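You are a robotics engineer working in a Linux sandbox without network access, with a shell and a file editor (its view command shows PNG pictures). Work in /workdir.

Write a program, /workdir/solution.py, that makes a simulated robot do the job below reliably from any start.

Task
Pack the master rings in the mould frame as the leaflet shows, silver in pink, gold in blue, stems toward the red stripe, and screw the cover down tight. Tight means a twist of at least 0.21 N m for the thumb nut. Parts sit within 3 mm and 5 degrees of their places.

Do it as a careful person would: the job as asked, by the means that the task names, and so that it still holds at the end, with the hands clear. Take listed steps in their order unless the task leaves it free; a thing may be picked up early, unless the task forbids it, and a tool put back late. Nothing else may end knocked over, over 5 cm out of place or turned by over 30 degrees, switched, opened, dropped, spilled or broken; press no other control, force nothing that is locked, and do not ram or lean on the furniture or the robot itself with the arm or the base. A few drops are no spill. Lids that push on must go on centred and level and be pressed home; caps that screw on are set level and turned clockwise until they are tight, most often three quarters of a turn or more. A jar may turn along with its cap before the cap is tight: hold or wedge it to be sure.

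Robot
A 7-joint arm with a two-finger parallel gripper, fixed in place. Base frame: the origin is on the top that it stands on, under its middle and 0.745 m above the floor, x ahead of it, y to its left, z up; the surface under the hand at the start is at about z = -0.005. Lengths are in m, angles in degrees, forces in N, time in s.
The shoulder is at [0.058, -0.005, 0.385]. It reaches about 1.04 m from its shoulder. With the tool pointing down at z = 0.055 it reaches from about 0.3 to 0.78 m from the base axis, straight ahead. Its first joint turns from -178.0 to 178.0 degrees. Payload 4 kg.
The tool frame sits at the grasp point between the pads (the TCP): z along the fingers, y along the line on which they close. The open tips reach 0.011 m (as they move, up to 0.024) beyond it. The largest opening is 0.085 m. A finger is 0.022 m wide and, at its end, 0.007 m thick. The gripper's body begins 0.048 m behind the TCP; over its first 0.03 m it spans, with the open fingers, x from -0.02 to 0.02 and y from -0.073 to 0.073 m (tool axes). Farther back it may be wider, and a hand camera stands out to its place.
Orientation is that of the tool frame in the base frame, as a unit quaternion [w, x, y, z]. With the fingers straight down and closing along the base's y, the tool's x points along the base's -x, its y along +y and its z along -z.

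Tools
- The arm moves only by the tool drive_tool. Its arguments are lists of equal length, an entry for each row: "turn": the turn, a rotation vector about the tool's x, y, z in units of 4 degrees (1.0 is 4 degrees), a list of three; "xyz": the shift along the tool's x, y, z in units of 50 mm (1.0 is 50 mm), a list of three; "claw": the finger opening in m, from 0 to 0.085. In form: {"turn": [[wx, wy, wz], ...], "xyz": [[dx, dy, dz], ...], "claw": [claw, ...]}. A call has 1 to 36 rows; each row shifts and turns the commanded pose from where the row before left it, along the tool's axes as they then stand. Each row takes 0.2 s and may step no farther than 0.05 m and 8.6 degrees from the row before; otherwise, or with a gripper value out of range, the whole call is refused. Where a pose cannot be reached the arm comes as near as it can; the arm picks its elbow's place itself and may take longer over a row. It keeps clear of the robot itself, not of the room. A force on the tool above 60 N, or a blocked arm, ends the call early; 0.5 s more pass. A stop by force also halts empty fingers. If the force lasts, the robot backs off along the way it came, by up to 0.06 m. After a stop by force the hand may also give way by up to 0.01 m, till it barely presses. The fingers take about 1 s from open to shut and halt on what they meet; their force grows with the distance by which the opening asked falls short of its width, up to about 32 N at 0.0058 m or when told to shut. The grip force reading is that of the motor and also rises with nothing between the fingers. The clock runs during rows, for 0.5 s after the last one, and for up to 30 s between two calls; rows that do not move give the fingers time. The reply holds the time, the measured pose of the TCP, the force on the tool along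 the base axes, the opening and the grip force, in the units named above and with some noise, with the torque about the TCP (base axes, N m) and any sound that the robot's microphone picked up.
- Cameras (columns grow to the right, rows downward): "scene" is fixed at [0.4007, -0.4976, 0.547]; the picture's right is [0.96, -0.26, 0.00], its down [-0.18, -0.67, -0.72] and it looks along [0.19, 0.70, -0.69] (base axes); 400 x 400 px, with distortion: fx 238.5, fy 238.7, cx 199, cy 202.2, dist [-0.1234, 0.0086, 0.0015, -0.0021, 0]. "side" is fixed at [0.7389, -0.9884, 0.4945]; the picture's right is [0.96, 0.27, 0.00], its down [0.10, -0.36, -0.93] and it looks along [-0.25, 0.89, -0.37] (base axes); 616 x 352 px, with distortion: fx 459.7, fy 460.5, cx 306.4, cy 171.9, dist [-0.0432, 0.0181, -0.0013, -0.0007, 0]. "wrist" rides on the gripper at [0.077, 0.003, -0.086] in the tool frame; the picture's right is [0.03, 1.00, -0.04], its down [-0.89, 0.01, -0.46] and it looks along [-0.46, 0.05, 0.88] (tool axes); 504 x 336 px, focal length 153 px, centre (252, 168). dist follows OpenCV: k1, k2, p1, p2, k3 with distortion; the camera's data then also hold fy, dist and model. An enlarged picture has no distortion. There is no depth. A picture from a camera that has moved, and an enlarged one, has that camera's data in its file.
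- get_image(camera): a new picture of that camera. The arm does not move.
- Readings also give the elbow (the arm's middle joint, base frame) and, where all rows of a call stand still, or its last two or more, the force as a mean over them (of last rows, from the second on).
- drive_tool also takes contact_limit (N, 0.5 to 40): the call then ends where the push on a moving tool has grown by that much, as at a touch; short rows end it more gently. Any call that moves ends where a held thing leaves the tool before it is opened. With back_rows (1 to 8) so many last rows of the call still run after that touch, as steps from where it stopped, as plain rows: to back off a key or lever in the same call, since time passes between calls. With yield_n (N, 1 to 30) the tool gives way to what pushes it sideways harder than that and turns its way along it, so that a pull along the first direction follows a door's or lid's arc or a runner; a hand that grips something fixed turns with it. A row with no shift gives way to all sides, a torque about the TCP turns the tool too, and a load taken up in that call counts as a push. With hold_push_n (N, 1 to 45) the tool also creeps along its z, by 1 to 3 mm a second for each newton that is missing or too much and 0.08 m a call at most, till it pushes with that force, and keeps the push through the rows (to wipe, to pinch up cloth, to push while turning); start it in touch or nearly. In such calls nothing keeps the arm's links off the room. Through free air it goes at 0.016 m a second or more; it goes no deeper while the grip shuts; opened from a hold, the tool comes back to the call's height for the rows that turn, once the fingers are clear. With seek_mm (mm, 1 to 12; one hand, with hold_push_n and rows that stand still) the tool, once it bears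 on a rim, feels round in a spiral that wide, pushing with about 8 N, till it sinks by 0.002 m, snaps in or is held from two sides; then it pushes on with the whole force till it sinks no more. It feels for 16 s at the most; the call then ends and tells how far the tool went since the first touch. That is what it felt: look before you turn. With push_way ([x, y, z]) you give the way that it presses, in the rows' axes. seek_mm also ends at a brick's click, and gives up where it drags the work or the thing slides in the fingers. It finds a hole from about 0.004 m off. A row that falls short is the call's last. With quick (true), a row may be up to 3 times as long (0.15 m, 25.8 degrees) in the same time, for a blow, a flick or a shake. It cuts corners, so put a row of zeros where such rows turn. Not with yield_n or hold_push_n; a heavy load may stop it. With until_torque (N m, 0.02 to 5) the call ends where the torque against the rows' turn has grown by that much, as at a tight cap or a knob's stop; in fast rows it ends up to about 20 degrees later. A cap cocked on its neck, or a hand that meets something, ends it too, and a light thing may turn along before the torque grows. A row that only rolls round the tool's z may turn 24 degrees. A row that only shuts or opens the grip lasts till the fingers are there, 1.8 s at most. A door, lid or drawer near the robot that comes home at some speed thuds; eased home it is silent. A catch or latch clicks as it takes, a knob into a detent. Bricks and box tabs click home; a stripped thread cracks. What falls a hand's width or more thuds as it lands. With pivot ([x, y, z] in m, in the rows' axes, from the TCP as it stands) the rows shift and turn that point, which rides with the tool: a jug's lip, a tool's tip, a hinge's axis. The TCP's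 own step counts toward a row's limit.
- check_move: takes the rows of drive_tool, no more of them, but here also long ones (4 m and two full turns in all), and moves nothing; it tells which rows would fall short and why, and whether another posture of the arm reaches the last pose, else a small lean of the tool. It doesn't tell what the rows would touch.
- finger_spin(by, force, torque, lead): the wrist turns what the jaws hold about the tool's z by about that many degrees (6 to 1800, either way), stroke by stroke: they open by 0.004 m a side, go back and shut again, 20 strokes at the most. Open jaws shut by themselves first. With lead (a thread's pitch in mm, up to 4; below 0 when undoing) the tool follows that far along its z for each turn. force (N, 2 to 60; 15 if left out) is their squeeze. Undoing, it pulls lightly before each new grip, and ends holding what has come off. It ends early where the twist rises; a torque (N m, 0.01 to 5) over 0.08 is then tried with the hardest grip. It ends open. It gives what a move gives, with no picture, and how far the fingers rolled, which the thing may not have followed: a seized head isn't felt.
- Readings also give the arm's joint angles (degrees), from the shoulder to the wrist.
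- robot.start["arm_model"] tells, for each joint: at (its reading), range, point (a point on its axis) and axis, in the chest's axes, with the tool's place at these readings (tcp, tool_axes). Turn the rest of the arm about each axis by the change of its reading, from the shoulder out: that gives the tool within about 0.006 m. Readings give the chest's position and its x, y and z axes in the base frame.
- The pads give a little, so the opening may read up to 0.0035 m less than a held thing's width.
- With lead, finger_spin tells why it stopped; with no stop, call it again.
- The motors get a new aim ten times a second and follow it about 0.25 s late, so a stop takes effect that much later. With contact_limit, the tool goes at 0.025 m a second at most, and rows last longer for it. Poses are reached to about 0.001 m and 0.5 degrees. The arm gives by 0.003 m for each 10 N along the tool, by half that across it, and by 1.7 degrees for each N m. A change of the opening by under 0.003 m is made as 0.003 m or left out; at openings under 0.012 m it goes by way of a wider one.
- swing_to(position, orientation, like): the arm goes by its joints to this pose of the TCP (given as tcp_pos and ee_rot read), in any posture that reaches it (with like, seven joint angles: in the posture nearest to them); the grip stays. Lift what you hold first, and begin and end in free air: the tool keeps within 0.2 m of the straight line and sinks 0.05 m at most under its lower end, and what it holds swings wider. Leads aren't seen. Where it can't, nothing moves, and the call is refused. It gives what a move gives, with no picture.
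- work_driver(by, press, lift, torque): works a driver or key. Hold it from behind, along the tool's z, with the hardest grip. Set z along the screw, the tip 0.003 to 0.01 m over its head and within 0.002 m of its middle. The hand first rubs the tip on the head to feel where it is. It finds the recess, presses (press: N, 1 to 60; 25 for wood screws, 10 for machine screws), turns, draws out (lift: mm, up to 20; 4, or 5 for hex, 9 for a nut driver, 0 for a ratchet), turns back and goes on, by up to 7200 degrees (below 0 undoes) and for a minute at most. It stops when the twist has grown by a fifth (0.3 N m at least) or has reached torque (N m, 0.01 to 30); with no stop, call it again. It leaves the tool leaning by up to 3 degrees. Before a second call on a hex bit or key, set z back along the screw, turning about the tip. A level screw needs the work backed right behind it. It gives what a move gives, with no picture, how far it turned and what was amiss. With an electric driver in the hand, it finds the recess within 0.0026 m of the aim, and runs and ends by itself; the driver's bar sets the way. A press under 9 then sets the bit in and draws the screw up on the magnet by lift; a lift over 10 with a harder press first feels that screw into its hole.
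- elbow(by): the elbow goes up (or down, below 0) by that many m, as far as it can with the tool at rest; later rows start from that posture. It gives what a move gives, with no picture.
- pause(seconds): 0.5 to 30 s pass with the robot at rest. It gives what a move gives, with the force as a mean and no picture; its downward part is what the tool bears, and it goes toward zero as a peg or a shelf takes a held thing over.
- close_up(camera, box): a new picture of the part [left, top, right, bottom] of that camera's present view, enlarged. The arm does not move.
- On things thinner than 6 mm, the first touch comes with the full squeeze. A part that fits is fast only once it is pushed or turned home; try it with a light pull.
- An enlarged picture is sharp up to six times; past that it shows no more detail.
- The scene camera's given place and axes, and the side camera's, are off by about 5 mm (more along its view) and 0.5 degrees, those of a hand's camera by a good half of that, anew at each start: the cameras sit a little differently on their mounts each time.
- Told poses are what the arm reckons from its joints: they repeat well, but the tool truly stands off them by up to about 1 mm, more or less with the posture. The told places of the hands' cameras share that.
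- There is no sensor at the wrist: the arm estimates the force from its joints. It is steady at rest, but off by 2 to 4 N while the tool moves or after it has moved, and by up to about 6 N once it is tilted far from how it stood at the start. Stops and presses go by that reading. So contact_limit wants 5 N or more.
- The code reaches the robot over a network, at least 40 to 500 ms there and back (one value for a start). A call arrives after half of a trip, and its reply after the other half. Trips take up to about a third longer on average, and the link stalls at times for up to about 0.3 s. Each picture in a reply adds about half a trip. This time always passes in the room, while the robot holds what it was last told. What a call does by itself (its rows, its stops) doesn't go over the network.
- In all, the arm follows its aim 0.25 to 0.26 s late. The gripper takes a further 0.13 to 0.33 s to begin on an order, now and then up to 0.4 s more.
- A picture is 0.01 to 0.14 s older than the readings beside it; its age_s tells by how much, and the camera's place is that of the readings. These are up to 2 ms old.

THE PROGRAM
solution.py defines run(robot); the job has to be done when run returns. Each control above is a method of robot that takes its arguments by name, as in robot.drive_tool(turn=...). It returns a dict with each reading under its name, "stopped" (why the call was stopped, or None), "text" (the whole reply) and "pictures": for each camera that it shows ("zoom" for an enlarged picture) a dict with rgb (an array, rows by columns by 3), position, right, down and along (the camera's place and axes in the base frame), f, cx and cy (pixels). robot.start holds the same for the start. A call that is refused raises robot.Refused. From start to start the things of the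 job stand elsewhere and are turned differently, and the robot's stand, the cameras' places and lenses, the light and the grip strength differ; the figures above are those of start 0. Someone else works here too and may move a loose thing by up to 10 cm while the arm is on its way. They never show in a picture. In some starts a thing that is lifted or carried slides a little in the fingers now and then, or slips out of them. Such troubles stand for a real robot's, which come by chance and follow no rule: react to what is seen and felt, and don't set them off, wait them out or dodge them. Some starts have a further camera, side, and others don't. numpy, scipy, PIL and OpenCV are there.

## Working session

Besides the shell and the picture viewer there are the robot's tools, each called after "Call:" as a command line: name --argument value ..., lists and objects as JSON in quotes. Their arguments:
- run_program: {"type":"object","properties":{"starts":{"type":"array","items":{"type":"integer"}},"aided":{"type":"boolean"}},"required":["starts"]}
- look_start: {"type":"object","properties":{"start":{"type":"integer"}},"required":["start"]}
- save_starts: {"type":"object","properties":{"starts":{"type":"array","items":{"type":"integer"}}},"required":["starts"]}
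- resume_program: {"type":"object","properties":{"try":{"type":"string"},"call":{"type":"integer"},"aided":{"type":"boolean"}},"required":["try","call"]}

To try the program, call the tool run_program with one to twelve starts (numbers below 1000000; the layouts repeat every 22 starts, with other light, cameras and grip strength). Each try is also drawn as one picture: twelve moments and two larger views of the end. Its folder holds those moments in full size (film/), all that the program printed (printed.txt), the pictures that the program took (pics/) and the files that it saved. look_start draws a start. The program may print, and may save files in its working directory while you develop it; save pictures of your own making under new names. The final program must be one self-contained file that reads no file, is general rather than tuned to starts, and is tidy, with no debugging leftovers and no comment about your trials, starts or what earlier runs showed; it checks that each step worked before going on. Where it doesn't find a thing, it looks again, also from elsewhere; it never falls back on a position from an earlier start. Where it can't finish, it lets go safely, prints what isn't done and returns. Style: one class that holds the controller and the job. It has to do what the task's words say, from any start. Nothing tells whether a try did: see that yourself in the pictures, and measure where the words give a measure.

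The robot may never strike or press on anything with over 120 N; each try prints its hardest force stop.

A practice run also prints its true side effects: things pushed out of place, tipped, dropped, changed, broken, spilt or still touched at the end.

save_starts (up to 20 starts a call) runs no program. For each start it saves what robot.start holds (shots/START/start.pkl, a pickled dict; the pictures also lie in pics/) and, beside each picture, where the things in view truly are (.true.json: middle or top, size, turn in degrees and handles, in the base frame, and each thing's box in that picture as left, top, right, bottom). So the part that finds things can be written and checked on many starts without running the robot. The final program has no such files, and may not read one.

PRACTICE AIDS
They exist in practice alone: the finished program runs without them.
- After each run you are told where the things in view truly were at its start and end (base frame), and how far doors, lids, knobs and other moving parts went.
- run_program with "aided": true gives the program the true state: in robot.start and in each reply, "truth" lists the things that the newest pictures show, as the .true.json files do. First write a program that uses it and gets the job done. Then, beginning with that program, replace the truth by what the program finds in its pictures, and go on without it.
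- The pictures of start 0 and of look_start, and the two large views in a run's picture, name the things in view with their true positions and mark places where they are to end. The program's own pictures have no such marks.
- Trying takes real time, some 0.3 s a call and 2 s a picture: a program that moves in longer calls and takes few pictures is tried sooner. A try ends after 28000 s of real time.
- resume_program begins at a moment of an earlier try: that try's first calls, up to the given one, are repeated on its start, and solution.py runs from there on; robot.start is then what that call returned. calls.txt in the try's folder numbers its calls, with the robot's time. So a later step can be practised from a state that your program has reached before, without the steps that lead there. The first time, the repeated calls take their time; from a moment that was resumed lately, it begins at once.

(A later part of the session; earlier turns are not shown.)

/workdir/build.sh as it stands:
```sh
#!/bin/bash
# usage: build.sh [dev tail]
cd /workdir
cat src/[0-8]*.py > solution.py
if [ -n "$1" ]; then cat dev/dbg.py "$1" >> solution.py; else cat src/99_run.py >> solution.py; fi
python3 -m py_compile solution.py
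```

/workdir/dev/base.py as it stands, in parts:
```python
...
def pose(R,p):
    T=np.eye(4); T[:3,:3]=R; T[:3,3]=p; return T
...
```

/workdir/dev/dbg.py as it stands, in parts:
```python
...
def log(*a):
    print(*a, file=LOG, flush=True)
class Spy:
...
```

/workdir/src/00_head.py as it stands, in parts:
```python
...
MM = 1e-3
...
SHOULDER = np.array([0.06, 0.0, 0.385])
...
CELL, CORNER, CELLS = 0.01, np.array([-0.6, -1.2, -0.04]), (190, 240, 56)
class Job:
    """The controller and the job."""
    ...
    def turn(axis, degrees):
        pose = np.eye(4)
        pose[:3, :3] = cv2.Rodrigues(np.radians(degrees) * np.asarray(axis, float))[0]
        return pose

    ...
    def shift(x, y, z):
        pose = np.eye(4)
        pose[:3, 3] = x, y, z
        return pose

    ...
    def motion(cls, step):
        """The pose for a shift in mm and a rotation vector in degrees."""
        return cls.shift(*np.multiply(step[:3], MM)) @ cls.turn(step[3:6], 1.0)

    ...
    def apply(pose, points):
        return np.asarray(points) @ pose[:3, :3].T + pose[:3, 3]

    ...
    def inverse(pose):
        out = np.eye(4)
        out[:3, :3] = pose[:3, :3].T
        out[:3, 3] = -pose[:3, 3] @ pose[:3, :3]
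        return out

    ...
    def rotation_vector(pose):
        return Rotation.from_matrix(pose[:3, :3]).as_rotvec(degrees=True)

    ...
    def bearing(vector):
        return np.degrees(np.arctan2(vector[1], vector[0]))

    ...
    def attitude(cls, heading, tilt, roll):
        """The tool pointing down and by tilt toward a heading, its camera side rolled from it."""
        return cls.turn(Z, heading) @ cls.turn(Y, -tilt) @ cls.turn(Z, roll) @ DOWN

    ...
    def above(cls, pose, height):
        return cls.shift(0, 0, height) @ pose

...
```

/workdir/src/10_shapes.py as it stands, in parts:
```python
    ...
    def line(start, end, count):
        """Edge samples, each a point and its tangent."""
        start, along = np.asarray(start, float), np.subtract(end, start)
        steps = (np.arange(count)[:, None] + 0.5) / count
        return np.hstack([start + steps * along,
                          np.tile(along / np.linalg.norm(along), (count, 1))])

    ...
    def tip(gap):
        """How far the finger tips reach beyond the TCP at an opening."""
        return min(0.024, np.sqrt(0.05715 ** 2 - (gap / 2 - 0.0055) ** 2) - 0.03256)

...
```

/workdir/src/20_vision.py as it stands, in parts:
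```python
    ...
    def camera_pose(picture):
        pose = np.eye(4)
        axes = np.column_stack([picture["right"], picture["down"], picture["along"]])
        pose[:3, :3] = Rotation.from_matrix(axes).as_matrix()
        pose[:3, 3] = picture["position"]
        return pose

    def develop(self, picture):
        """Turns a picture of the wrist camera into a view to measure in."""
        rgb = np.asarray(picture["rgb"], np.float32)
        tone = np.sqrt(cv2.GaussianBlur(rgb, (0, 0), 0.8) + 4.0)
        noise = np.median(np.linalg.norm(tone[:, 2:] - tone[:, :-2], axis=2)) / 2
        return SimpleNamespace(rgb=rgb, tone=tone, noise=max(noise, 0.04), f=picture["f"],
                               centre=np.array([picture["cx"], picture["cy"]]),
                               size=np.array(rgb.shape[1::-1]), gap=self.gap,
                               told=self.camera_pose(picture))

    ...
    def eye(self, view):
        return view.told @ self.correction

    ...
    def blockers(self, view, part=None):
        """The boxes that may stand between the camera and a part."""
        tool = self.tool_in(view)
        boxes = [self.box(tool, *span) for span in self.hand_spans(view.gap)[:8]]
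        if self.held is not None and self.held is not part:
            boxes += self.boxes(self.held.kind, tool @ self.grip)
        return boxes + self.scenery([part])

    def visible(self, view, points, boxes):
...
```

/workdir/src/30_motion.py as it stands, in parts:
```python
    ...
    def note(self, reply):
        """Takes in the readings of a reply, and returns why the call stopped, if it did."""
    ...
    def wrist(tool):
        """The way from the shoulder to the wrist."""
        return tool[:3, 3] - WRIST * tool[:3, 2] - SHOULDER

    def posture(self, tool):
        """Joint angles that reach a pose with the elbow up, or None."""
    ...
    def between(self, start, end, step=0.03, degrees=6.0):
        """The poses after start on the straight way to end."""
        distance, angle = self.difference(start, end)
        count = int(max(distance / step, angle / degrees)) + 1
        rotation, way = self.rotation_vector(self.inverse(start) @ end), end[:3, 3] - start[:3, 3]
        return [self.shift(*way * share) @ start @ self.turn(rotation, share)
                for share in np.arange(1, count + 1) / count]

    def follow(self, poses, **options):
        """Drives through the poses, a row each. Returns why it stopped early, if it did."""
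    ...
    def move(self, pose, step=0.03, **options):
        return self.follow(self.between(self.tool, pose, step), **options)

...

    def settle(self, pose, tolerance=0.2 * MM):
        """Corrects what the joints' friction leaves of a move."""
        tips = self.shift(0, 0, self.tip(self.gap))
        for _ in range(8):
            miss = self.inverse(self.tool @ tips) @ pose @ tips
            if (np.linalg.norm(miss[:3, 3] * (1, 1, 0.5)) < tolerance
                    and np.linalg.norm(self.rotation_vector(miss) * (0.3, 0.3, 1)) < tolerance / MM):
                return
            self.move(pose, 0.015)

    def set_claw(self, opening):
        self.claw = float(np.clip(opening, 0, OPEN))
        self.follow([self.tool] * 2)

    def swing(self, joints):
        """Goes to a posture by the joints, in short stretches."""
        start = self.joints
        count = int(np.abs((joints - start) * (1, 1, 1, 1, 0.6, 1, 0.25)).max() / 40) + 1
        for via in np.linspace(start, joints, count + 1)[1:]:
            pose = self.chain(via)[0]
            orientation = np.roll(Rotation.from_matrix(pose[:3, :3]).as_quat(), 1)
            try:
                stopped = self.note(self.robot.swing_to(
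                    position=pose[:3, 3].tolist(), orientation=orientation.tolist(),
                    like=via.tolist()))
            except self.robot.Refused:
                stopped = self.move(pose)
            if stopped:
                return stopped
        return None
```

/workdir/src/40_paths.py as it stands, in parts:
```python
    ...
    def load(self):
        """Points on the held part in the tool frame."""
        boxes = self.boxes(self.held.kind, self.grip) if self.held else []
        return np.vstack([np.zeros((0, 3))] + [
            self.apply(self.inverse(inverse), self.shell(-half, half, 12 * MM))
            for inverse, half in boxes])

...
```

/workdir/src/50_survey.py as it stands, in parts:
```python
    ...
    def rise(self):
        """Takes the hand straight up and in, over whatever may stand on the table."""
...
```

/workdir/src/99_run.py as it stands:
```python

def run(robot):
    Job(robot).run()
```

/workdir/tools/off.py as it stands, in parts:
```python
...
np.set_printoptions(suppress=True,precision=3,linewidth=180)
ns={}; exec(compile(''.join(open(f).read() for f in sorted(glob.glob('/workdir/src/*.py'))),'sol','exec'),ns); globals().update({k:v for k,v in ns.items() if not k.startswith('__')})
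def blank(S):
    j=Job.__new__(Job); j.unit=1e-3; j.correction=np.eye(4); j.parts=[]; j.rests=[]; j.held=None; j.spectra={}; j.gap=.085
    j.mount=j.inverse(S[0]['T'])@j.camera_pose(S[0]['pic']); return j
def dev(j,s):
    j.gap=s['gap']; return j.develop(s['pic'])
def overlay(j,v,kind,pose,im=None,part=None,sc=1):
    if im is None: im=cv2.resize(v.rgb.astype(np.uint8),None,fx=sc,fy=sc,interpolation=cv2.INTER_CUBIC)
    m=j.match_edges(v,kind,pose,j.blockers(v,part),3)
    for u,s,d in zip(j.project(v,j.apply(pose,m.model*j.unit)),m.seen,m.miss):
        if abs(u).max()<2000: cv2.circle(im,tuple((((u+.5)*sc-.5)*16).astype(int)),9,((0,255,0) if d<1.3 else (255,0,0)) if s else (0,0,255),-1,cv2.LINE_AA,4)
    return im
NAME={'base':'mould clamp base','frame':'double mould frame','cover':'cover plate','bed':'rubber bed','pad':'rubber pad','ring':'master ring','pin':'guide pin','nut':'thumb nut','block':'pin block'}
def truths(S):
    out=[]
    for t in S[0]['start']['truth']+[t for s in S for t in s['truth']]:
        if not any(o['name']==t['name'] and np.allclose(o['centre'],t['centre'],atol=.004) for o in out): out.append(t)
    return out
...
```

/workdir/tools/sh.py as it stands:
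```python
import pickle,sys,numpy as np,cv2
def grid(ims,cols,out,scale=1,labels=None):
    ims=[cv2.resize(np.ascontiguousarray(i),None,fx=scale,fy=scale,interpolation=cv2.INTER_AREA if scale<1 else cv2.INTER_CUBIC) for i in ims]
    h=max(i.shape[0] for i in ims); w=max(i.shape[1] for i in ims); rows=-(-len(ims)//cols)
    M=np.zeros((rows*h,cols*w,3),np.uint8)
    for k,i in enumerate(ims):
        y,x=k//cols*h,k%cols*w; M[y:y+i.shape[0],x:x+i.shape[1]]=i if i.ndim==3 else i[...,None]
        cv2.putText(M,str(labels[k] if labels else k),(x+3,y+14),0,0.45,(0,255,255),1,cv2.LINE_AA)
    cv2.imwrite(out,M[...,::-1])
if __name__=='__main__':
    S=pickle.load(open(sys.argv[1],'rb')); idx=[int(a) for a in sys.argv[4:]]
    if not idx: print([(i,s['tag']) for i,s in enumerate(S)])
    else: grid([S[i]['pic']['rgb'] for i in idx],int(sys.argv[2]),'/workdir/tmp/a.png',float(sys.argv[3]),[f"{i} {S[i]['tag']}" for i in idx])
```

View /workdir/tmp/a.png

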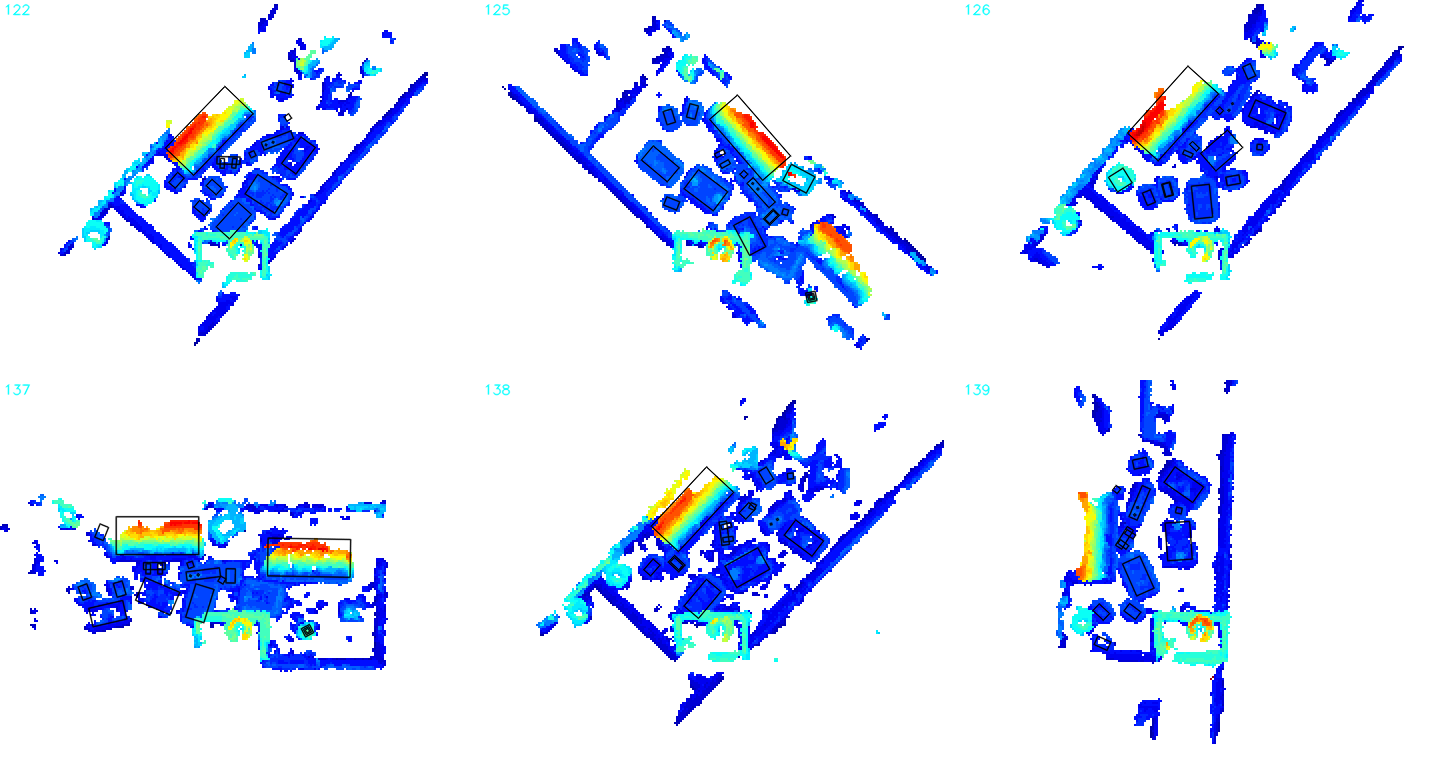

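```bash
cd /workdir && grep -v shot runs/010_start38/log.txt | cut -c1-110 | head -16; python3 - <<'E'
import sys; sys.path.insert(0,'tools')
from off import *
for f in ('data/survey122.pkl','data/survey137.pkl'):
  S=pickle.load(open(f,'rb'))
  for k in (18,21,24):
    w=S[k]['pic']
    for z in (S[k+1]['pic'],S[k+2]['pic']):
        s=z['f']/w['f']; K=lambda p:np.array([[p['f'],0,p['cx']-.5],[0,p['f'],p['cy']-.5],[0,0,1]])
        D=Job.inverse(Job.camera_pose(z))@Job.camera_pose(w)
        M=(K(z)@np.linalg.inv(K(w)))[:2]
        a=cv2.warpAffine(w['rgb'].mean(2).astype(np.float32),M,(504,336),flags=cv2.INTER_CUBIC); b=cv2.GaussianBlur(z['rgb'].mean(2).astype(np.float32),(0,0),s*.6)
        _,W=cv2.findTransformECC(a,b,np.eye(2,3,dtype=np.float32),cv2.MOTION_TRANSLATION)
        print(W[:,2],D[:3,3]*1e3,Job.rotation_vector(D),w['age_s'],z['age_s'],'left,top',252-z['cx']/s,168-z['cy']/s,504/s)
print(z['right'].tolist(),z['position'].tolist())
E
```

```text
#1 t2.4 rise 9  [380.3 181.7 439.9] q [  4  10 -31  91   5  80 145] F [1.1, -0.4, -0.1] M [0.22, 0.16, 0.01] g
#2 t5.3 rise/swing 0  [476.2 146.5 482.1] q [ 16  10  -2  82  -2  78 102] F [0.9, 0.3, -0.9] M [-0.06, 0.02, 0
#3 t7.2 sweep/swing 0  [363.  320.  481.6] q [ 42  10  -4  82  -1  78 101] F [1.1, 0.2, -0.7] M [0.11, -0.02, 
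#4 t9.1 sweep/swing 0  [183.4 423.3 481.7] q [ 70  10  -3  82  -1  78 101] F [0.5, 0.2, 0.5] M [0.06, -0.01, 0
#5 swing_to REFUSED sweep/swing it found no way there; nothing moved
#6 t12.7 sweep/swing 7  [-22.  433.3 481.1] q [ 54  20 -65  81  19  80  83] F [-0.4, -0.7, 0.2] M [0.24, -0.19
#10 swing_to REFUSED sweep/swing it found no way there; nothing moved
#11 t14.2 sweep/swing 3  [ 36.8 413.8 462.1] q [ 48  18 -63  85  19  81  84] F [-1.7, 0.1, -0.9] M [0.0, -0.25
#12 swing_to REFUSED sweep/swing it found no way there; nothing moved
#13 t15.4 sweep/swing 3  [ 96.9 390.7 482.1] q [ 28  10 -64  88   8  77  94] F [1.0, -0.4, -0.5] M [0.13, 0.08
#17 t17.9 sweep/swing 0  [150.4 407.2 474.7] q [ 48  10 -33  85   4  78  97] F [-0.6, -1.5, -1.3] M [0.25, -0.
#18 t20.0 sweep/swing 0  [205.  416.5 481.1] q [ 66  10  -4  82  -1  78 102] F [-0.1, -0.7, -0.3] M [0.04, -0.
#22 t21.9 sweep/swing 0  [287.4 319.3 481.7] q [ 55   4   3  90  -3  77 104] F [-1.0, -0.5, 0.3] M [0.12, -0.1
#26 t23.6 sweep/swing 0  [394.  288.2 481.1] q [ 40  10   1  82  -2  78 102] F [0.7, -0.8, -0.9] M [0.12, 0.15
#30 t25.5 sweep/swing 0  [416.5 161.9 481.2] q [ 29   3   8  90  -3  77 105] F [-0.6, 0.4, -0.9] M [0.07, 0.03
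#34 t27.4 sweep/swing 0  [493.9  82.5 481.4] q [  9  10   0  82  -2  78 102] F [1.1, -0.6, -0.5] M [-0.02, 0.1
[-0.066 -0.139] [ 0.053 -0.156  0.053] [-0.01   0.002 -0.014] 0.032 0.041 left,top 63.95793300441443 22.628667878473124 229.03142041028303
[-0.119 -0.232] [ 0.12  -0.274  0.014] [-0.018 -0.001 -0.026] 0.032 0.028 left,top 207.0 7.7807017543859445 221.0526315789474
[ 0.006 -0.061] [-0.103 -0.176 -0.092] [-0.017  0.017 -0.019] 0.028 0.047 left,top 81.72001027485231 21.949396352427442 226.56049319291034
[0.62  1.738] [ 0.38  -0.067  0.146] [-0.083 -0.175  0.393] 0.028 0.023 left,top 223.00720317933434 6.953055141579739 219.07600596125184
[-0.627  0.268] [-0.239  0.149  0.022] [-0.016 -0.022 -0.067] 0.049 0.035 left,top 64.91698991466254 23.954228083785864 228.08378588052756
[-0.852  0.435] [-0.167  0.256  0.079] [-0.03  -0.025 -0.06 ] 0.049 0.045 left,top 206.75118779694924 8.972743185796446 220.55513878469617
[-0.237 -1.235] [ 0.131  0.176 -0.228] [ 0.024 -0.006  0.025] 0.054 0.041 left,top 70.53741189737804 0.06007893994922142 224.93149140118413
[ 0.267 -1.553] [ 0.267  0.258 -0.042] [ 0.05  -0.036  0.041] 0.054 0.048 left,top 210.98941526800218 0.015159718462342653 215.98050893340556
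[-0.078 -0.735] [ 0.086 -0.047  0.102] [ 0.025 -0.042  0.077] 0.029 0.036 left,top 88.77806722689073 0.03350140056019768 223.4823529411765
[ 0.069 -0.669] [ 0.094 -0.271  0.089] [ 0.04 -0.04  0.07] 0.029 0.033 left,top 225.5166756903086 0.015159718462342653 215.98050893340556
[-0.024  0.699] [-0.303  0.077  0.35 ] [-0.033  0.002  0.041] 0.024 0.054 left,top 70.01277372262771 0.011791128579432097 223.98427849522744
[-0.348  0.864] [-0.209 -0.011  0.079] [-0.026  0.007  0.087] 0.024 0.041 left,top 210.98941526800218 0.015159718462342653 215.98050893340556
[0.9802, -0.1503, 0.129] [0.4748, -0.0653, 0.56]
```

```bash
cd /workdir && python3 - <<'E'
import sys; sys.path.insert(0,'tools')
from off import *
S=pickle.load(open('data/survey38.pkl','rb'))
for s in S[0::3]: print(np.round(s['q']).astype(int),end=' ')
ims=[]
for n in (3,7,8,15,25,29,30,37):
    st=pickle.load(open(f'shots/{n}/start.pkl','rb'))
    for c in ('scene','side'):
        if c in st['pictures']: ims.append(cv2.resize(st['pictures'][c]['rgb'],(400,300)))
grid(ims[:12],4,'tmp/a.png')
E
```

```text
[-116   10    2   78    0   92  102] [-105   10   -4   78    1   92  101] [-88  10  -2  78   0  92 102] [-74  10  -3  78   1  92 101] [-60  10  -4  78   1  92 101] [-43  10  -2  78   1  92 101] [-28  10  -2  78   1  92 101] [-15  10  -4  78   1  92 101] [  1  10  -2  78   0  92 101] [ 17  10  -2  78   0  92 101] [ 30  10  -4  78   1  92 101] [ 46  10  -3  78   1  92 101] [ 60  10  -4  78   1  92 101] [ 60  10  -4  78   1  92 101] [ 60  10  -4  78   1  92 101] 
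```

View /workdir/tmp/a.png

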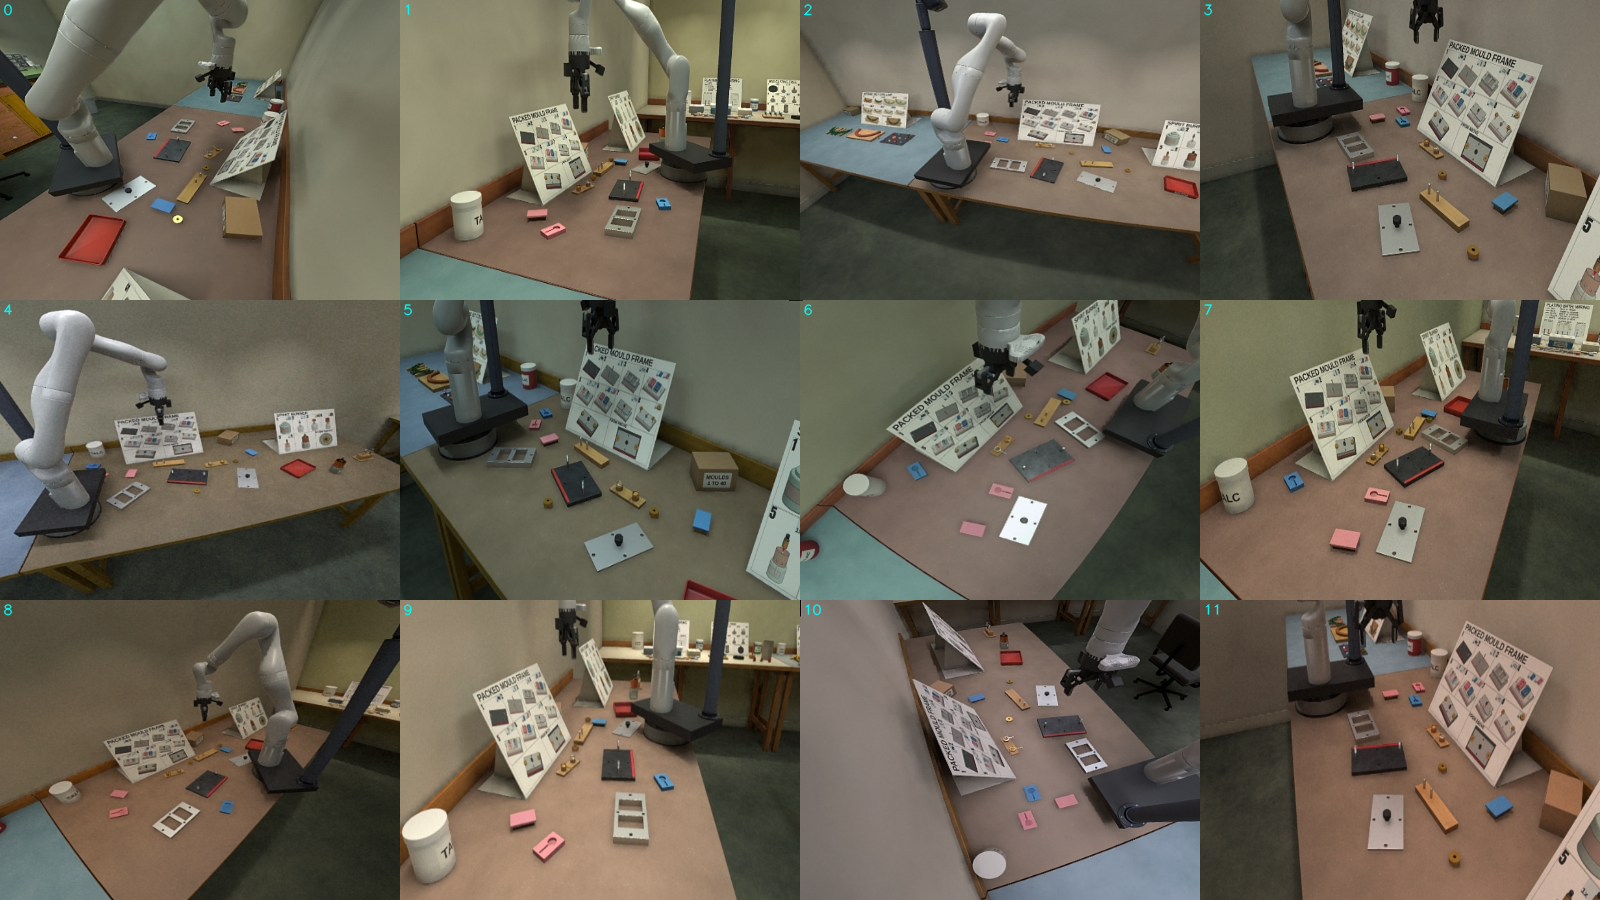

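```bash
cd /workdir && python3 - <<'E'
import sys; sys.path.insert(0,'tools')
from off import *
ims=[];lab=[]
for n in list(range(20))+list(range(22,42)):
    st=pickle.load(open(f'shots/{n}/start.pkl','rb'))
    for c in ('scene','side'):
        if c not in st['pictures']: continue
        p=st['pictures'][c]; C=Job.inverse(Job.camera_pose(p)); K=np.array([[p['f'],0,p['cx']],[0,p.get('fy',p['f']),p['cy']],[0,0,1.]])
        pr=lambda P:cv2.projectPoints(Job.apply(C,np.array(P,float)),np.zeros(3),np.zeros(3),K,np.array(p.get('dist',[0]*5),float))[0][:,0]
        l=Job.apply(C,[-.063,.16,.9]); u=l[:2]/l[2]*p['f']+[p['cx'],p['cy']]; h,w=p['rgb'].shape[:2]
        if l[2]>0 and 5<u[0]<w-5 and 0<u[1]<h:
            im=cv2.resize(p['rgb'],None,fx=2,fy=2,interpolation=cv2.INTER_CUBIC)
            for z in (.7,.8,.9,1.0):
                q=pr([(-.113,.11,z),(-.013,.11,z),(-.013,.21,z),(-.113,.21,z)])*2
                cv2.polylines(im,[q.astype(int)],True,(255,255,0),1,cv2.LINE_AA); cv2.line(im,tuple(q[1].astype(int)),tuple(q[2].astype(int)),(255,0,0),1,cv2.LINE_AA)
            u=pr([(-.063,.16,.8)])[0]*2
            ims.append(cv2.getRectSubPix(im,(320,320),tuple(u))); lab.append(f'{n}{c}')
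print(lab); grid(ims[:8],4,'tmp/a.png',1,lab)
E
```

```text
[]Traceback (most recent call last):
  File "<stdin>", line 18, in <module>
  File "/workdir/tools/sh.py", line 4, in grid
    h=max(i.shape[0] for i in ims); w=max(i.shape[1] for i in ims); rows=-(-len(ims)//cols)
ValueError: max() iterable argument is empty
```

View /workdir/tmp/a.png

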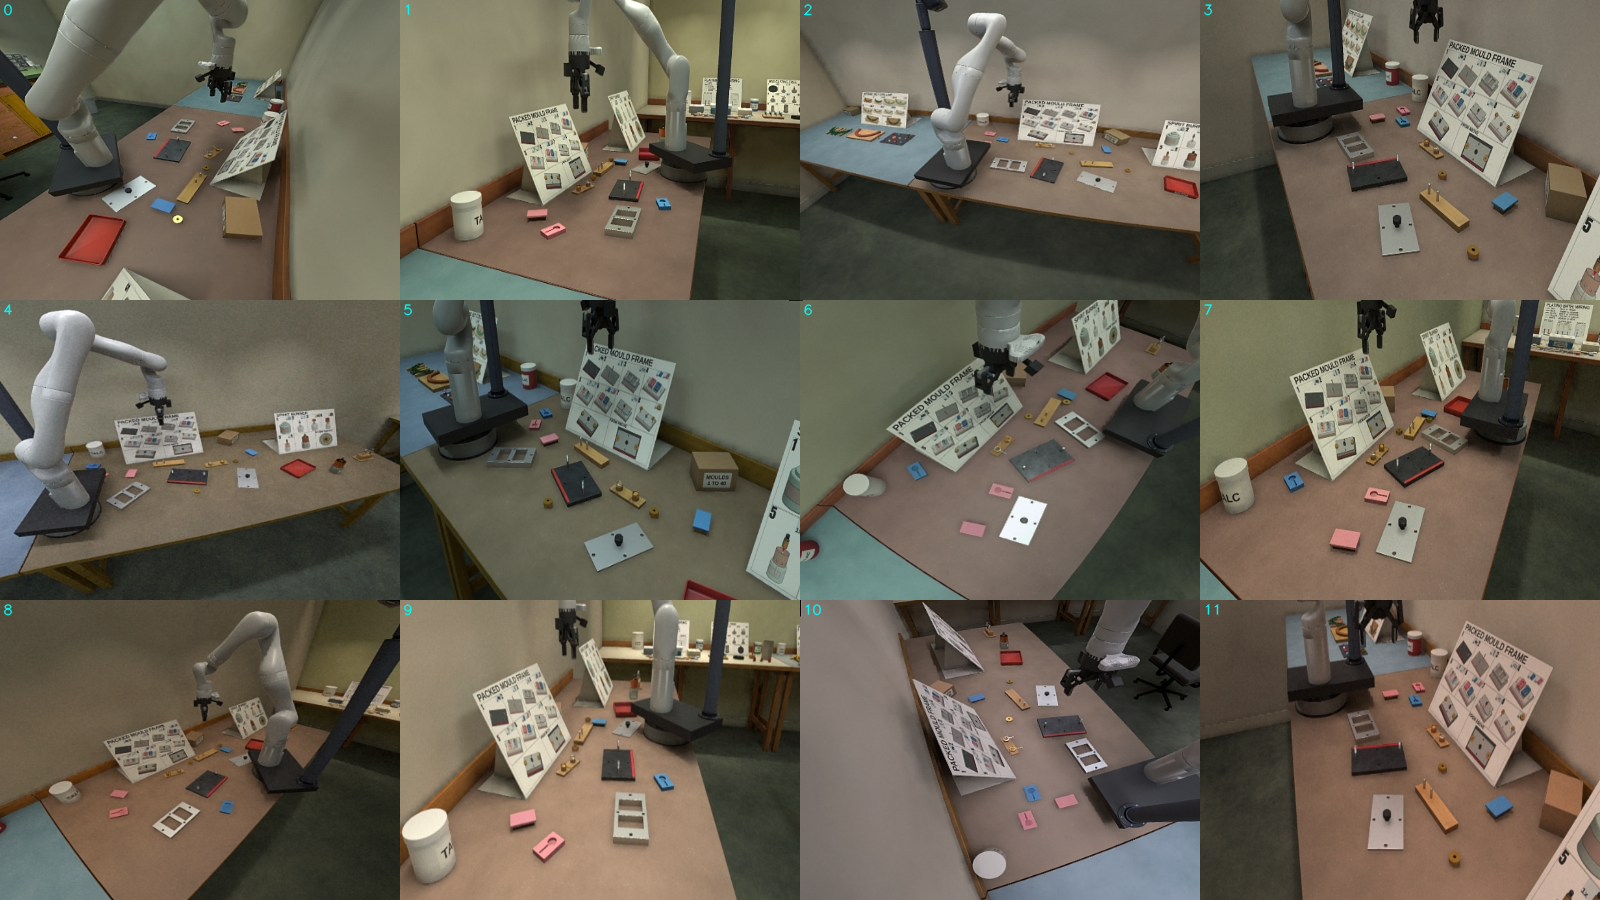

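```bash
cd /workdir && python3 - <<'E'
s=open('src/30_motion.py').read()
s=s.replace('''                stopped = self.move(pose)
            if stopped:
                return stopped
        return None
''','''                stopped = self.move(pose)
            if stopped:
                return stopped
        return self.rest()

    def rest(self):
        """Lets the arm come to a standstill."""
        return self.note(self.robot.pause(seconds=0.5))
''')
open('src/30_motion.py','w').write(s)
s=open('src/20_vision.py').read()
s=s.replace('centre=np.array([picture["cx"], picture["cy"]]),','centre=np.array([picture["cx"], picture["cy"]]) - 0.5,')
open('src/20_vision.py','w').write(s)
E
cat > dev/t_probe.py <<'E'
def run(robot):
    spy = Spy(robot); j = spy.job = Job(spy)
    j.rise()
    def sw(pose):
        q=j.posture(pose)
        if q is None: return 'noik'
        try: j.note(spy.swing_to(position=pose[:3,3].tolist(),orientation=np.roll(Rotation.from_matrix(pose[:3,:3]).as_quat(),1).tolist(),like=q.tolist()))
        except spy.Refused: return 'refused'
    P=lambda h,r,z,roll=0:j.shift(.06,0,0)@j.turn(Z,h)@j.shift(r,0,z)@j.attitude(0,0,roll)
    for r,z in ((.38,.42),(.38,.35),(.38,.25),(.28,.35),(.28,.25),(.28,.15),(.26,.1)):
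        j.swing(j.posture(P(60,r,z)))
        for h in range(68,125,8):
            e=sw(P(h,r,z))
            if e: break
        print(r,z,h,e)
        j.swing(j.posture(P(60,r,z)))
    for r,roll in ((.3,0),(.34,60),(.5,-100)):
        j.swing(j.posture(P(0,r,.13,roll)))
        for z in (.1,.098,.096):
            G=P(0,r,z,roll); o=''
            for i in range(6 if z==.1 else 2):
                j.move(G,.015); d=j.inverse(G@j.shift(0,0,.024))@j.tool@j.shift(0,0,.024); o+=f' {d[:3,3]*1e3}{j.rotation_vector(d)[2]:.2f}'
            a=j.tool; j.rest(); log('RES',r,o,'rest',(j.tool-a)[:3,3]*1e3)
E
./build.sh dev/t_probe.py
```

```text
(no output)
```

Call:
run_program --starts '[39]' --aided true

```text
start 39: the program ran to its end; ended at 158 s after 112 calls; force stops 0; side effects: none; picture: runs/011_start39/film.png
truly, at the start (base frame, m): mould clamp base middle [0.497, 0.109, 0.021], turned -176.0 degrees; double mould frame middle [0.322, 0.311, 0.003], turned 24.0 degrees; cover plate middle [0.779, 0.083, 0.007], turned -125.0 degrees; guide pin middle [0.628, 0.329, 0.017], turned 39.0 degrees; rubber bed middle [0.142, 0.496, 0.0], turned -43.0 degrees; master ring middle [0.48, 0.386, 0.018], turned -36.0 degrees; rubber pad middle [0.145, 0.34, 0.008], turned -37.0 degrees; guide pin middle [0.665, 0.314, 0.017], turned 101.0 degrees; rubber bed middle [-0.014, 0.49, 0.0], turned -24.0 degrees; master ring middle [0.531, 0.352, 0.018], turned -32.0 degrees; rubber pad middle [0.886, 0.301, 0.008], turned 12.0 degrees; thumb nut middle [0.755, 0.419, 0.001], turned 53.0 degrees; thumb nut middle [0.65, 0.108, 0.001], turned -101.0 degrees; pin block middle [0.688, 0.304, 0.002], turned -23.0 degrees; ring rest middle [0.513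, 0.38, 0.006], turned -32.0 degrees
truly, at the end (base frame, m): mould clamp base middle [0.497, 0.109, 0.021], turned -176.0 degrees; double mould frame middle [0.322, 0.311, 0.003], turned 24.0 degrees; cover plate middle [0.779, 0.083, 0.007], turned -125.0 degrees; guide pin middle [0.628, 0.329, 0.017], turned 39.0 degrees; rubber bed middle [0.142, 0.496, 0.0], turned -43.0 degrees; master ring middle [0.48, 0.386, 0.018], turned -36.0 degrees; rubber pad middle [0.145, 0.34, 0.008], turned -37.0 degrees; guide pin middle [0.665, 0.314, 0.017], turned 101.0 degrees; rubber bed middle [-0.014, 0.49, 0.0], turned -24.0 degrees; master ring middle [0.531, 0.352, 0.018], turned -32.0 degrees; rubber pad middle [0.886, 0.301, 0.008], turned 12.0 degrees; thumb nut middle [0.755, 0.419, 0.001], turned 53.0 degrees; thumb nut middle [0.65, 0.108, 0.001], turned -101.0 degrees; pin block middle [0.688, 0.304, 0.002], turned -23.0 degrees; ring rest middle [0.513, 0.38, 0.006], turned -32.0 degrees
0.38 0.42 84 refused
0.38 0.35 84 refused
0.38 0.25 84 refused
0.28 0.35 108 refused
0.28 0.25 108 refused
0.28 0.15 100 refused
0.26 0.1 108 refused
```

```bash
cd /workdir && grep RES runs/011_start39/log.txt
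```

```text
RES 0.3  [-0.2  0.1 -0.2]0.23 [-0.16 -0.04 -0.4 ]0.34 [ 1.   -0.25  0.8 ]-0.34 [-0.5  0.2 -0.8]0.11 [-0.8  -0.25  0.4 ]0.11 [ 0.54 -0.11  0.3 ]0.11 rest [ 0.  -0.1 -0.1]
RES 0.3  [ 0.45  0.05 -0.2 ]-0.34 [ 0.4   0.05 -0.4 ]0.34 rest [-0.1  0.  -0.1]
RES 0.3  [-1.1   0.35 -0.1 ]-0.23 [ 0.4  -0.65 -0.5 ]-0.23 rest [-0.1  0.  -0.1]
RES 0.34  [-0.25  0.21  0.2 ]0.16 [ 0.69 -0.4   0.3 ]-0.41 [-0.09  0.05  0.3 ]0.16 [-0.32 -0.16 -0.7 ]0.16 [-0.14 -0.04  0.6 ]0.16 [-0.19 -0.12 -0.5 ]-0.41 rest [-0.1  0.  -0.1]
RES 0.34  [0.03 0.45 0.1 ]0.10 [0.03 0.45 0.  ]0.10 rest [0. 0. 0.]
RES 0.34  [ 0.   -1.55  0.2 ]0.10 [0.39 1.28 0.2 ]0.10 rest [-0.2  0.1  0. ]
RES 0.5  [-0.81 -0.57 -0.1 ]-0.02 [0.52 0.62 0.  ]-0.02 [0.54 0.21 0.1 ]-0.02 [-0.73 -0.68  0.2 ]-0.02 [0.44 0.16 0.2 ]-0.02 [-0.7   0.05 -1.2 ]-0.02 rest [ 0.  -0.1 -0.2]
RES 0.5  [ 0.64 -0.42  0.4 ]-0.02 [-0.63 -0.16  0.4 ]-0.02 rest [ 0.  -0.1 -0.1]
RES 0.5  [ 0.73  0.68 -0.3 ]-0.02 [-0.61  0.01 -0.5 ]-0.02 rest [ 0.  -0.1  0. ]
```

```bash
cd /workdir && grep -B1 REFUSED runs/011_start39/log.txt | grep -v "^--" | grep -v REF | cut -c1-100; cat > dev/t_probe.py <<'E'
def run(robot):
    spy = Spy(robot); j = spy.job = Job(spy)
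    j.rise()
    P=lambda h,r,z,roll=0:j.shift(.06,0,0)@j.turn(Z,h)@j.shift(r,0,z)@j.attitude(0,0,roll)
    G=P(0,.45,.12); j.swing(j.posture(G)); aim=[G]
    def go(poses):
        st=[j.inverse(a)@b for a,b in zip(aim+poses,poses)]; aim[0]=poses[-1]
        j.note(spy.drive_tool(turn=[(j.rotation_vector(s)/4).tolist() for s in st],xyz=[(s[:3,3]/.05).tolist() for s in st],claw=[.085]*len(st)))
        d=j.inverse(G)@j.tool
        return np.r_[d[:3,3]*1e3,j.rotation_vector(d)]
    tri=np.r_[np.arange(1,11),np.arange(9,-6,-1)]
    for ax,u in ((1,.25),(0,.25),(5,.12)):
        log('RES cmd',ax,tri*u)
        log('RES got',ax,np.array([go([G@j.motion(np.eye(6)[ax]*u*k)])[ax] for k in tri]))
    rng=np.random.default_rng(0)
    for mode in ('plain','slow','dither'):
        E=[]
        for k in range(7):
            o=rng.normal(size=6)*[8,8,8,0,0,3]; d=rng.normal(size=6)*[4,4,4,1,1,1]
            seq={'plain':[1,1,0],'slow':[1,1,.6,.3,.15,.07,0,0],'dither':[1,-.7,.5,-.35,.25,-.17,.12,-.08,.05,-.03,0]}[mode]
            E.append(go([G@j.motion(o+d*s) for s in seq])-o)
        log('RES',mode,np.mean(E,0),np.std(E,0))
        log('RES wait',E[-1],*[go([aim[0]]*5)-o for i in range(3)])
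E
./build.sh dev/t_probe.py
```

```text
#9 t19.7  0  [151.5 368.8 419.4] q [72 10 -4 93  1 77 -1] F [0.6, -1.5, 0.1] M [0.24, 0.11, 0.01] ga
#16 t28.2  0  [151.9 369.1 349.8] q [ 75  13   0 102   0  64   0] F [1.6, -0.3, 1.6] M [0.03, 0.35, 
#23 t37.1  0  [151.8 368.6 250.8] q [ 76  21   0 112   0  46   0] F [1.9, 0.3, 0.7] M [0.01, 0.27, -
#33 t51.1  0  [ 11.1 275.3 349.5] q [ 79   1 -22 117   1  62  -1] F [1.1, 1.4, 1.3] M [-0.15, 0.24, 
#43 t64.2  0  [ 11.5 275.9 249.8] q [ 98  10  -3 129   1  40  -1] F [1.7, 0.4, 1.0] M [-0.01, 0.26, 
#52 t77.0  0  [ 50.  279.5 150.3] q [ 91  27  -2 136   3  17  -3] F [0.2, 0.5, 1.7] M [0.09, 0.08, 0
#62 t90.3  0  [ 14.6 255.6  99.7] q [100  36   0 142   1   2  -1] F [1.1, 0.9, 0.3] M [-0.11, 0.18, 
```

Call:
run_program --starts '[39]' --aided true

```text
start 39: the program crashed; ended at 137 s after 107 calls; force stops 0; side effects: none; picture: runs/012_start39/film.png
truly, at the start (base frame, m): mould clamp base middle [0.497, 0.109, 0.021], turned -176.0 degrees; double mould frame middle [0.322, 0.311, 0.003], turned 24.0 degrees; cover plate middle [0.779, 0.083, 0.007], turned -125.0 degrees; guide pin middle [0.628, 0.329, 0.017], turned 39.0 degrees; rubber bed middle [0.142, 0.496, 0.0], turned -43.0 degrees; master ring middle [0.48, 0.386, 0.018], turned -36.0 degrees; rubber pad middle [0.145, 0.34, 0.008], turned -37.0 degrees; guide pin middle [0.665, 0.314, 0.017], turned 101.0 degrees; rubber bed middle [-0.014, 0.49, 0.0], turned -24.0 degrees; master ring middle [0.531, 0.352, 0.018], turned -32.0 degrees; rubber pad middle [0.886, 0.301, 0.008], turned 12.0 degrees; thumb nut middle [0.755, 0.419, 0.001], turned 53.0 degrees; thumb nut middle [0.65, 0.108, 0.001], turned -101.0 degrees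; pin block middle [0.688, 0.304, 0.002], turned -23.0 degrees; ring rest middle [0.513, 0.38, 0.006], turned -32.0 degrees
truly, at the end (base frame, m): mould clamp base middle [0.497, 0.109, 0.021], turned -176.0 degrees; double mould frame middle [0.322, 0.311, 0.003], turned 24.0 degrees; cover plate middle [0.779, 0.083, 0.007], turned -125.0 degrees; guide pin middle [0.628, 0.329, 0.017], turned 39.0 degrees; rubber bed middle [0.142, 0.496, 0.0], turned -43.0 degrees; master ring middle [0.48, 0.386, 0.018], turned -36.0 degrees; rubber pad middle [0.145, 0.34, 0.008], turned -37.0 degrees; guide pin middle [0.665, 0.314, 0.017], turned 101.0 degrees; rubber bed middle [-0.014, 0.49, 0.0], turned -24.0 degrees; master ring middle [0.531, 0.352, 0.018], turned -32.0 degrees; rubber pad middle [0.886, 0.301, 0.008], turned 12.0 degrees; thumb nut middle [0.755, 0.419, 0.001], turned 53.0 degrees; thumb nut middle [0.65, 0.108, 0.001], turned -101.0 degrees; pin block middle [0.688, 0.304, 0.002], turned -23.0 degrees; ring rest middle [0.513, 0.38, 0.006], turned -32.0 degrees
Traceback (most recent call last):
  File "solution.py", line 841, in run
    E.append(go([G@j.motion(o+d*s) for s in seq])-o)
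             ~~^^^^^^^^^^^^^^^^^^^^^^^^^^^^^^^^^^
  File "solution.py", line 828, in go
    j.note(spy.drive_tool(turn=[(j.rotation_vector(s)/4).tolist() for s in st],xyz=[(s[:3,3]/.05).tolist() for s in st],claw=[.085]*len(st)))
           ~~~~~~~~~~~~~~^^^^^^^^^^^^^^^^^^^^^^^^^^^^^^^^^^^^^^^^^^^^^^^^^^^^^^^^^^^^^^^^^^^^^^^^^^^^^^^^^^^^^^^^^^^^^^^^^^^^^^^^^^^^^^^^^^^
  File "solution.py", line 802, in call
    try: r = getattr(s.r, name)(**kw)
             ~~~~~~~~~~~~~~~~~~^^^^^^
Refused: row 1 steps farther than a row can; nothing moved
```

```bash
cd /workdir && grep RES runs/012_start39/log.txt
```

```text
RES cmd 1 [ 0.25  0.5   0.75  1.    1.25  1.5   1.75  2.    2.25  2.5   2.25  2.    1.75  1.5   1.25  1.    0.75  0.5   0.25  0.   -0.25 -0.5  -0.75 -1.   -1.25]
RES got 1 [ 0.   0.   1.1  1.   1.   1.   1.   2.1  2.   2.   2.   2.   2.   0.6  0.8  0.8  0.8  0.8 -0.2  0.   0.   0.   0.  -1.4 -1.2]
RES cmd 0 [ 0.25  0.5   0.75  1.    1.25  1.5   1.75  2.    2.25  2.5   2.25  2.    1.75  1.5   1.25  1.    0.75  0.5   0.25  0.   -0.25 -0.5  -0.75 -1.   -1.25]
RES got 0 [-0.1  0.   1.   0.9  0.9  1.   1.   2.2  2.1  2.2  2.2  2.1  2.2  1.1  1.2  1.2  1.2  0.   0.1  0.1  0.1  0.1 -1.  -1.  -1. ]
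RES cmd 5 [ 0.12  0.24  0.36  0.48  0.6   0.72  0.84  0.96  1.08  1.2   1.08  0.96  0.84  0.72  0.6   0.48  0.36  0.24  0.12  0.   -0.12 -0.24 -0.36 -0.48 -0.6 ]
RES got 5 [ 0.    0.    0.46  0.46  0.46  0.46  1.03  1.03  1.03  1.03  1.03  1.03  1.03  1.03  0.46  0.46  0.46  0.46  0.    0.    0.    0.    0.   -0.46 -0.46]
RES plain [-0.02  0.34 -0.03  0.03  0.08 -0.04] [0.31 0.25 0.26 0.1  0.13 0.14]
RES wait [ 0.27  0.34  0.02  0.    0.23 -0.06] [-0.03  0.24  0.02  0.11  0.23 -0.06] [-0.03  0.24  0.02  0.11  0.23 -0.06] [-0.03  0.24  0.02  0.11  0.23 -0.06]
RES slow [ 0.37 -0.04  0.11  0.    0.08  0.08] [0.34 0.38 0.57 0.17 0.17 0.15]
RES wait [ 0.59 -0.65  0.49 -0.23  0.11 -0.02] [ 0.59 -0.65  0.49 -0.23  0.11 -0.02] [ 0.59 -0.65  0.49 -0.23  0.11 -0.02] [ 0.49 -0.65  0.49 -0.23  0.11 -0.02]
```

```bash
cd /workdir && python3 - <<'E'
s=open('src/30_motion.py').read()
a=s.index('    def settle('); b=s.index('    def set_claw')
s=s[:a]+'''    def settle(self, pose, tolerance=0.2 * MM):
        """Reaches a pose exactly.

        The joints stick in small moves, so each correction repeats the same run-up.
        """
        tips, over = self.shift(0, 0, self.tip(self.gap)), self.above(pose, 5 * MM)
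        aside = self.turn(Z, self.bearing(self.wrist(pose)) + 45)[:3, 0] * 4 * MM
        detour = self.shift(*aside) @ over @ self.turn(Z, 1.5)
        for attempt in range(8):
            self.follow(self.between(self.tool, detour) + [detour, over, pose], contact_limit=15)
            miss = self.inverse(self.tool @ tips) @ pose @ tips
            askew = np.linalg.norm(self.rotation_vector(miss) * (0.3, 0.3, 1))
            if max(np.linalg.norm(miss[:3, 3] * (1, 1, 0.4)), askew * MM) < tolerance * (1 + attempt / 6):
                return

'''+s[b:]
open('src/30_motion.py','w').write(s)
s=open('src/50_survey.py').read()
s+='''    def surface_points(self, views):
        """For each view, the points in space on which its neighbours agree."""
        lens, (width, height) = views[0], views[0].size
        pixels = np.dstack(np.meshgrid(np.arange(width), np.arange(height))).reshape(-1, 2)
        rays = np.column_stack([(pixels - lens.centre) / lens.f, np.ones(len(pixels))])
        free = self.visible(lens, self.apply(self.eye(lens), 0.2 * rays), self.blockers(lens))
        free = ndimage.binary_erosion(free.reshape(height, width), iterations=5)
        matrix = np.array([[lens.f, 0, lens.centre[0]], [0, lens.f, lens.centre[1]], [0, 0, 1]])
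        greys = [view.tone.mean(axis=2) for view in views]
        details = [(grey - cv2.GaussianBlur(grey, (0, 0), 3)) * free for grey in greys]
        nearness = np.arange(0.9, 4.5, 0.035)
        for index, (view, detail) in enumerate(zip(views, details)):
            eye = self.eye(view)
            normal = self.attitude(self.bearing(eye[:3, 3] - SHOULDER), 25, 0)[:3, 2] @ eye[:3, :3]
            power = cv2.blur(detail ** 2, (7, 7)) + np.float32(0.6 * view.noise) ** 2
            scores = np.zeros((len(nearness), height, width), np.float32)
            for other in set(range(max(0, index - 2), min(len(views), index + 3))) - {index}:
                step = self.inverse(self.eye(views[other])) @ eye
                for score, near in zip(scores, nearness):
                    mapping = step[:3, :3] + np.outer(step[:3, 3], normal) * near
                    seen = cv2.warpPerspective(
                        details[other], matrix @ mapping @ np.linalg.inv(matrix), (width, height),
                        flags=cv2.INTER_LINEAR | cv2.WARP_INVERSE_MAP)
                    score += np.maximum(0, 2 * cv2.blur(seen * detail, (7, 7))
                                        / (power + cv2.blur(seen ** 2, (7, 7)))) ** 2
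            best, top = scores.argmax(axis=0), scores.max(axis=0)
            for level, score in enumerate(scores):
                score[np.abs(best - level) < 7] = 0
            sure = ((top > 1.4) & (scores.max(axis=0) < 0.7 * top)).ravel()
            depths = 1 / (nearness[best.ravel()[sure]] * (rays[sure] @ normal))
            yield self.apply(eye, rays[sure] * depths[:, None])

    def relief(self, views):
        """The height of what the views show over each cell of the grid, or -1 for nothing."""
        votes, hit = np.zeros(CELLS, int), np.zeros(CELLS, bool)
        bounds = np.column_stack([CORNER, CORNER + CELL * np.array(CELLS)])
        for points in self.surface_points(views):
            counts = np.histogramdd(points, CELLS, bounds)[0]
            hit |= counts > 0
            votes += ndimage.uniform_filter(counts, 3) * 27 > 3.5
        levels = CORNER[2] + CELL * (np.arange(CELLS[2]) + 0.5)
        return np.where(hit & (votes > 1), levels, -1.0).max(axis=2)

'''
open('src/50_survey.py','w').write(s)
s=open('tools/off.py').read()
a=s.index('def blank'); b=s.index('def dev')
s=s[:a]+'''def blank(S):
    return Job(SimpleNamespace(start=S[0]['start']))
def restore(S,k):
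    j=blank(S); vars(j).update(pickle.loads(S[k]['state'])); j.tool=S[k]['T']; j.joints=S[k]['q']; return j,dev(j,S[k])
def mapim(H,T,sc=2):
    im=cv2.applyColorMap(((H+.04)*700).clip(0,255).astype(np.uint8),cv2.COLORMAP_JET)[...,::-1].copy(); im[H<-.5]=255
    im=cv2.resize(im[::-1,::-1],None,fx=sc,fy=sc,interpolation=cv2.INTER_NEAREST)
    Q=lambda x,y:(int((1.2-y)*100*sc*16),int((1.3-x)*100*sc*16))
    for t in T:
        a=np.radians(t['yaw']); R=np.array([[np.cos(a),-np.sin(a)],[np.sin(a),np.cos(a)]])
        cv2.polylines(im,[np.array([Q(*(np.array(t['centre'][:2])+R@(np.array(t['size'][:2])/2*s))) for s in ((1,1),(1,-1),(-1,-1),(-1,1))])],True,(0,0,0),1,cv2.LINE_AA,4)
    return im
'''+s[b:]
s=s.replace("/workdir/src/*.py","/workdir/src/[0-8]*.py")
open('tools/off.py','w').write(s)
E
cat > tmp/st.py <<'E'
import sys; sys.path.insert(0,'/workdir/tools')
from off import *
from multiprocessing import Pool
cv2.setNumThreads(1)
def one(n):
    S=pickle.load(open(f'/workdir/data/survey{n}.pkl','rb')); j=blank(S); T=truths(S); t0=time.time()
    H=j.relief([dev(j,s) for s in S if s['tag']=='wide']); print(n,round(time.time()-t0),end='; ')
    return mapim(H,T)[:320]
N=[int(a) for a in sys.argv[1:]]
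with Pool(2) as p: grid(p.map(one,N),3,'/workdir/tmp/a.png',1,N)
E
python3 tmp/st.py 122 125 126 137 138 139
```

```text
125 11; 126 10; 138 10; 122 11; 137 10; 139 10; 
```

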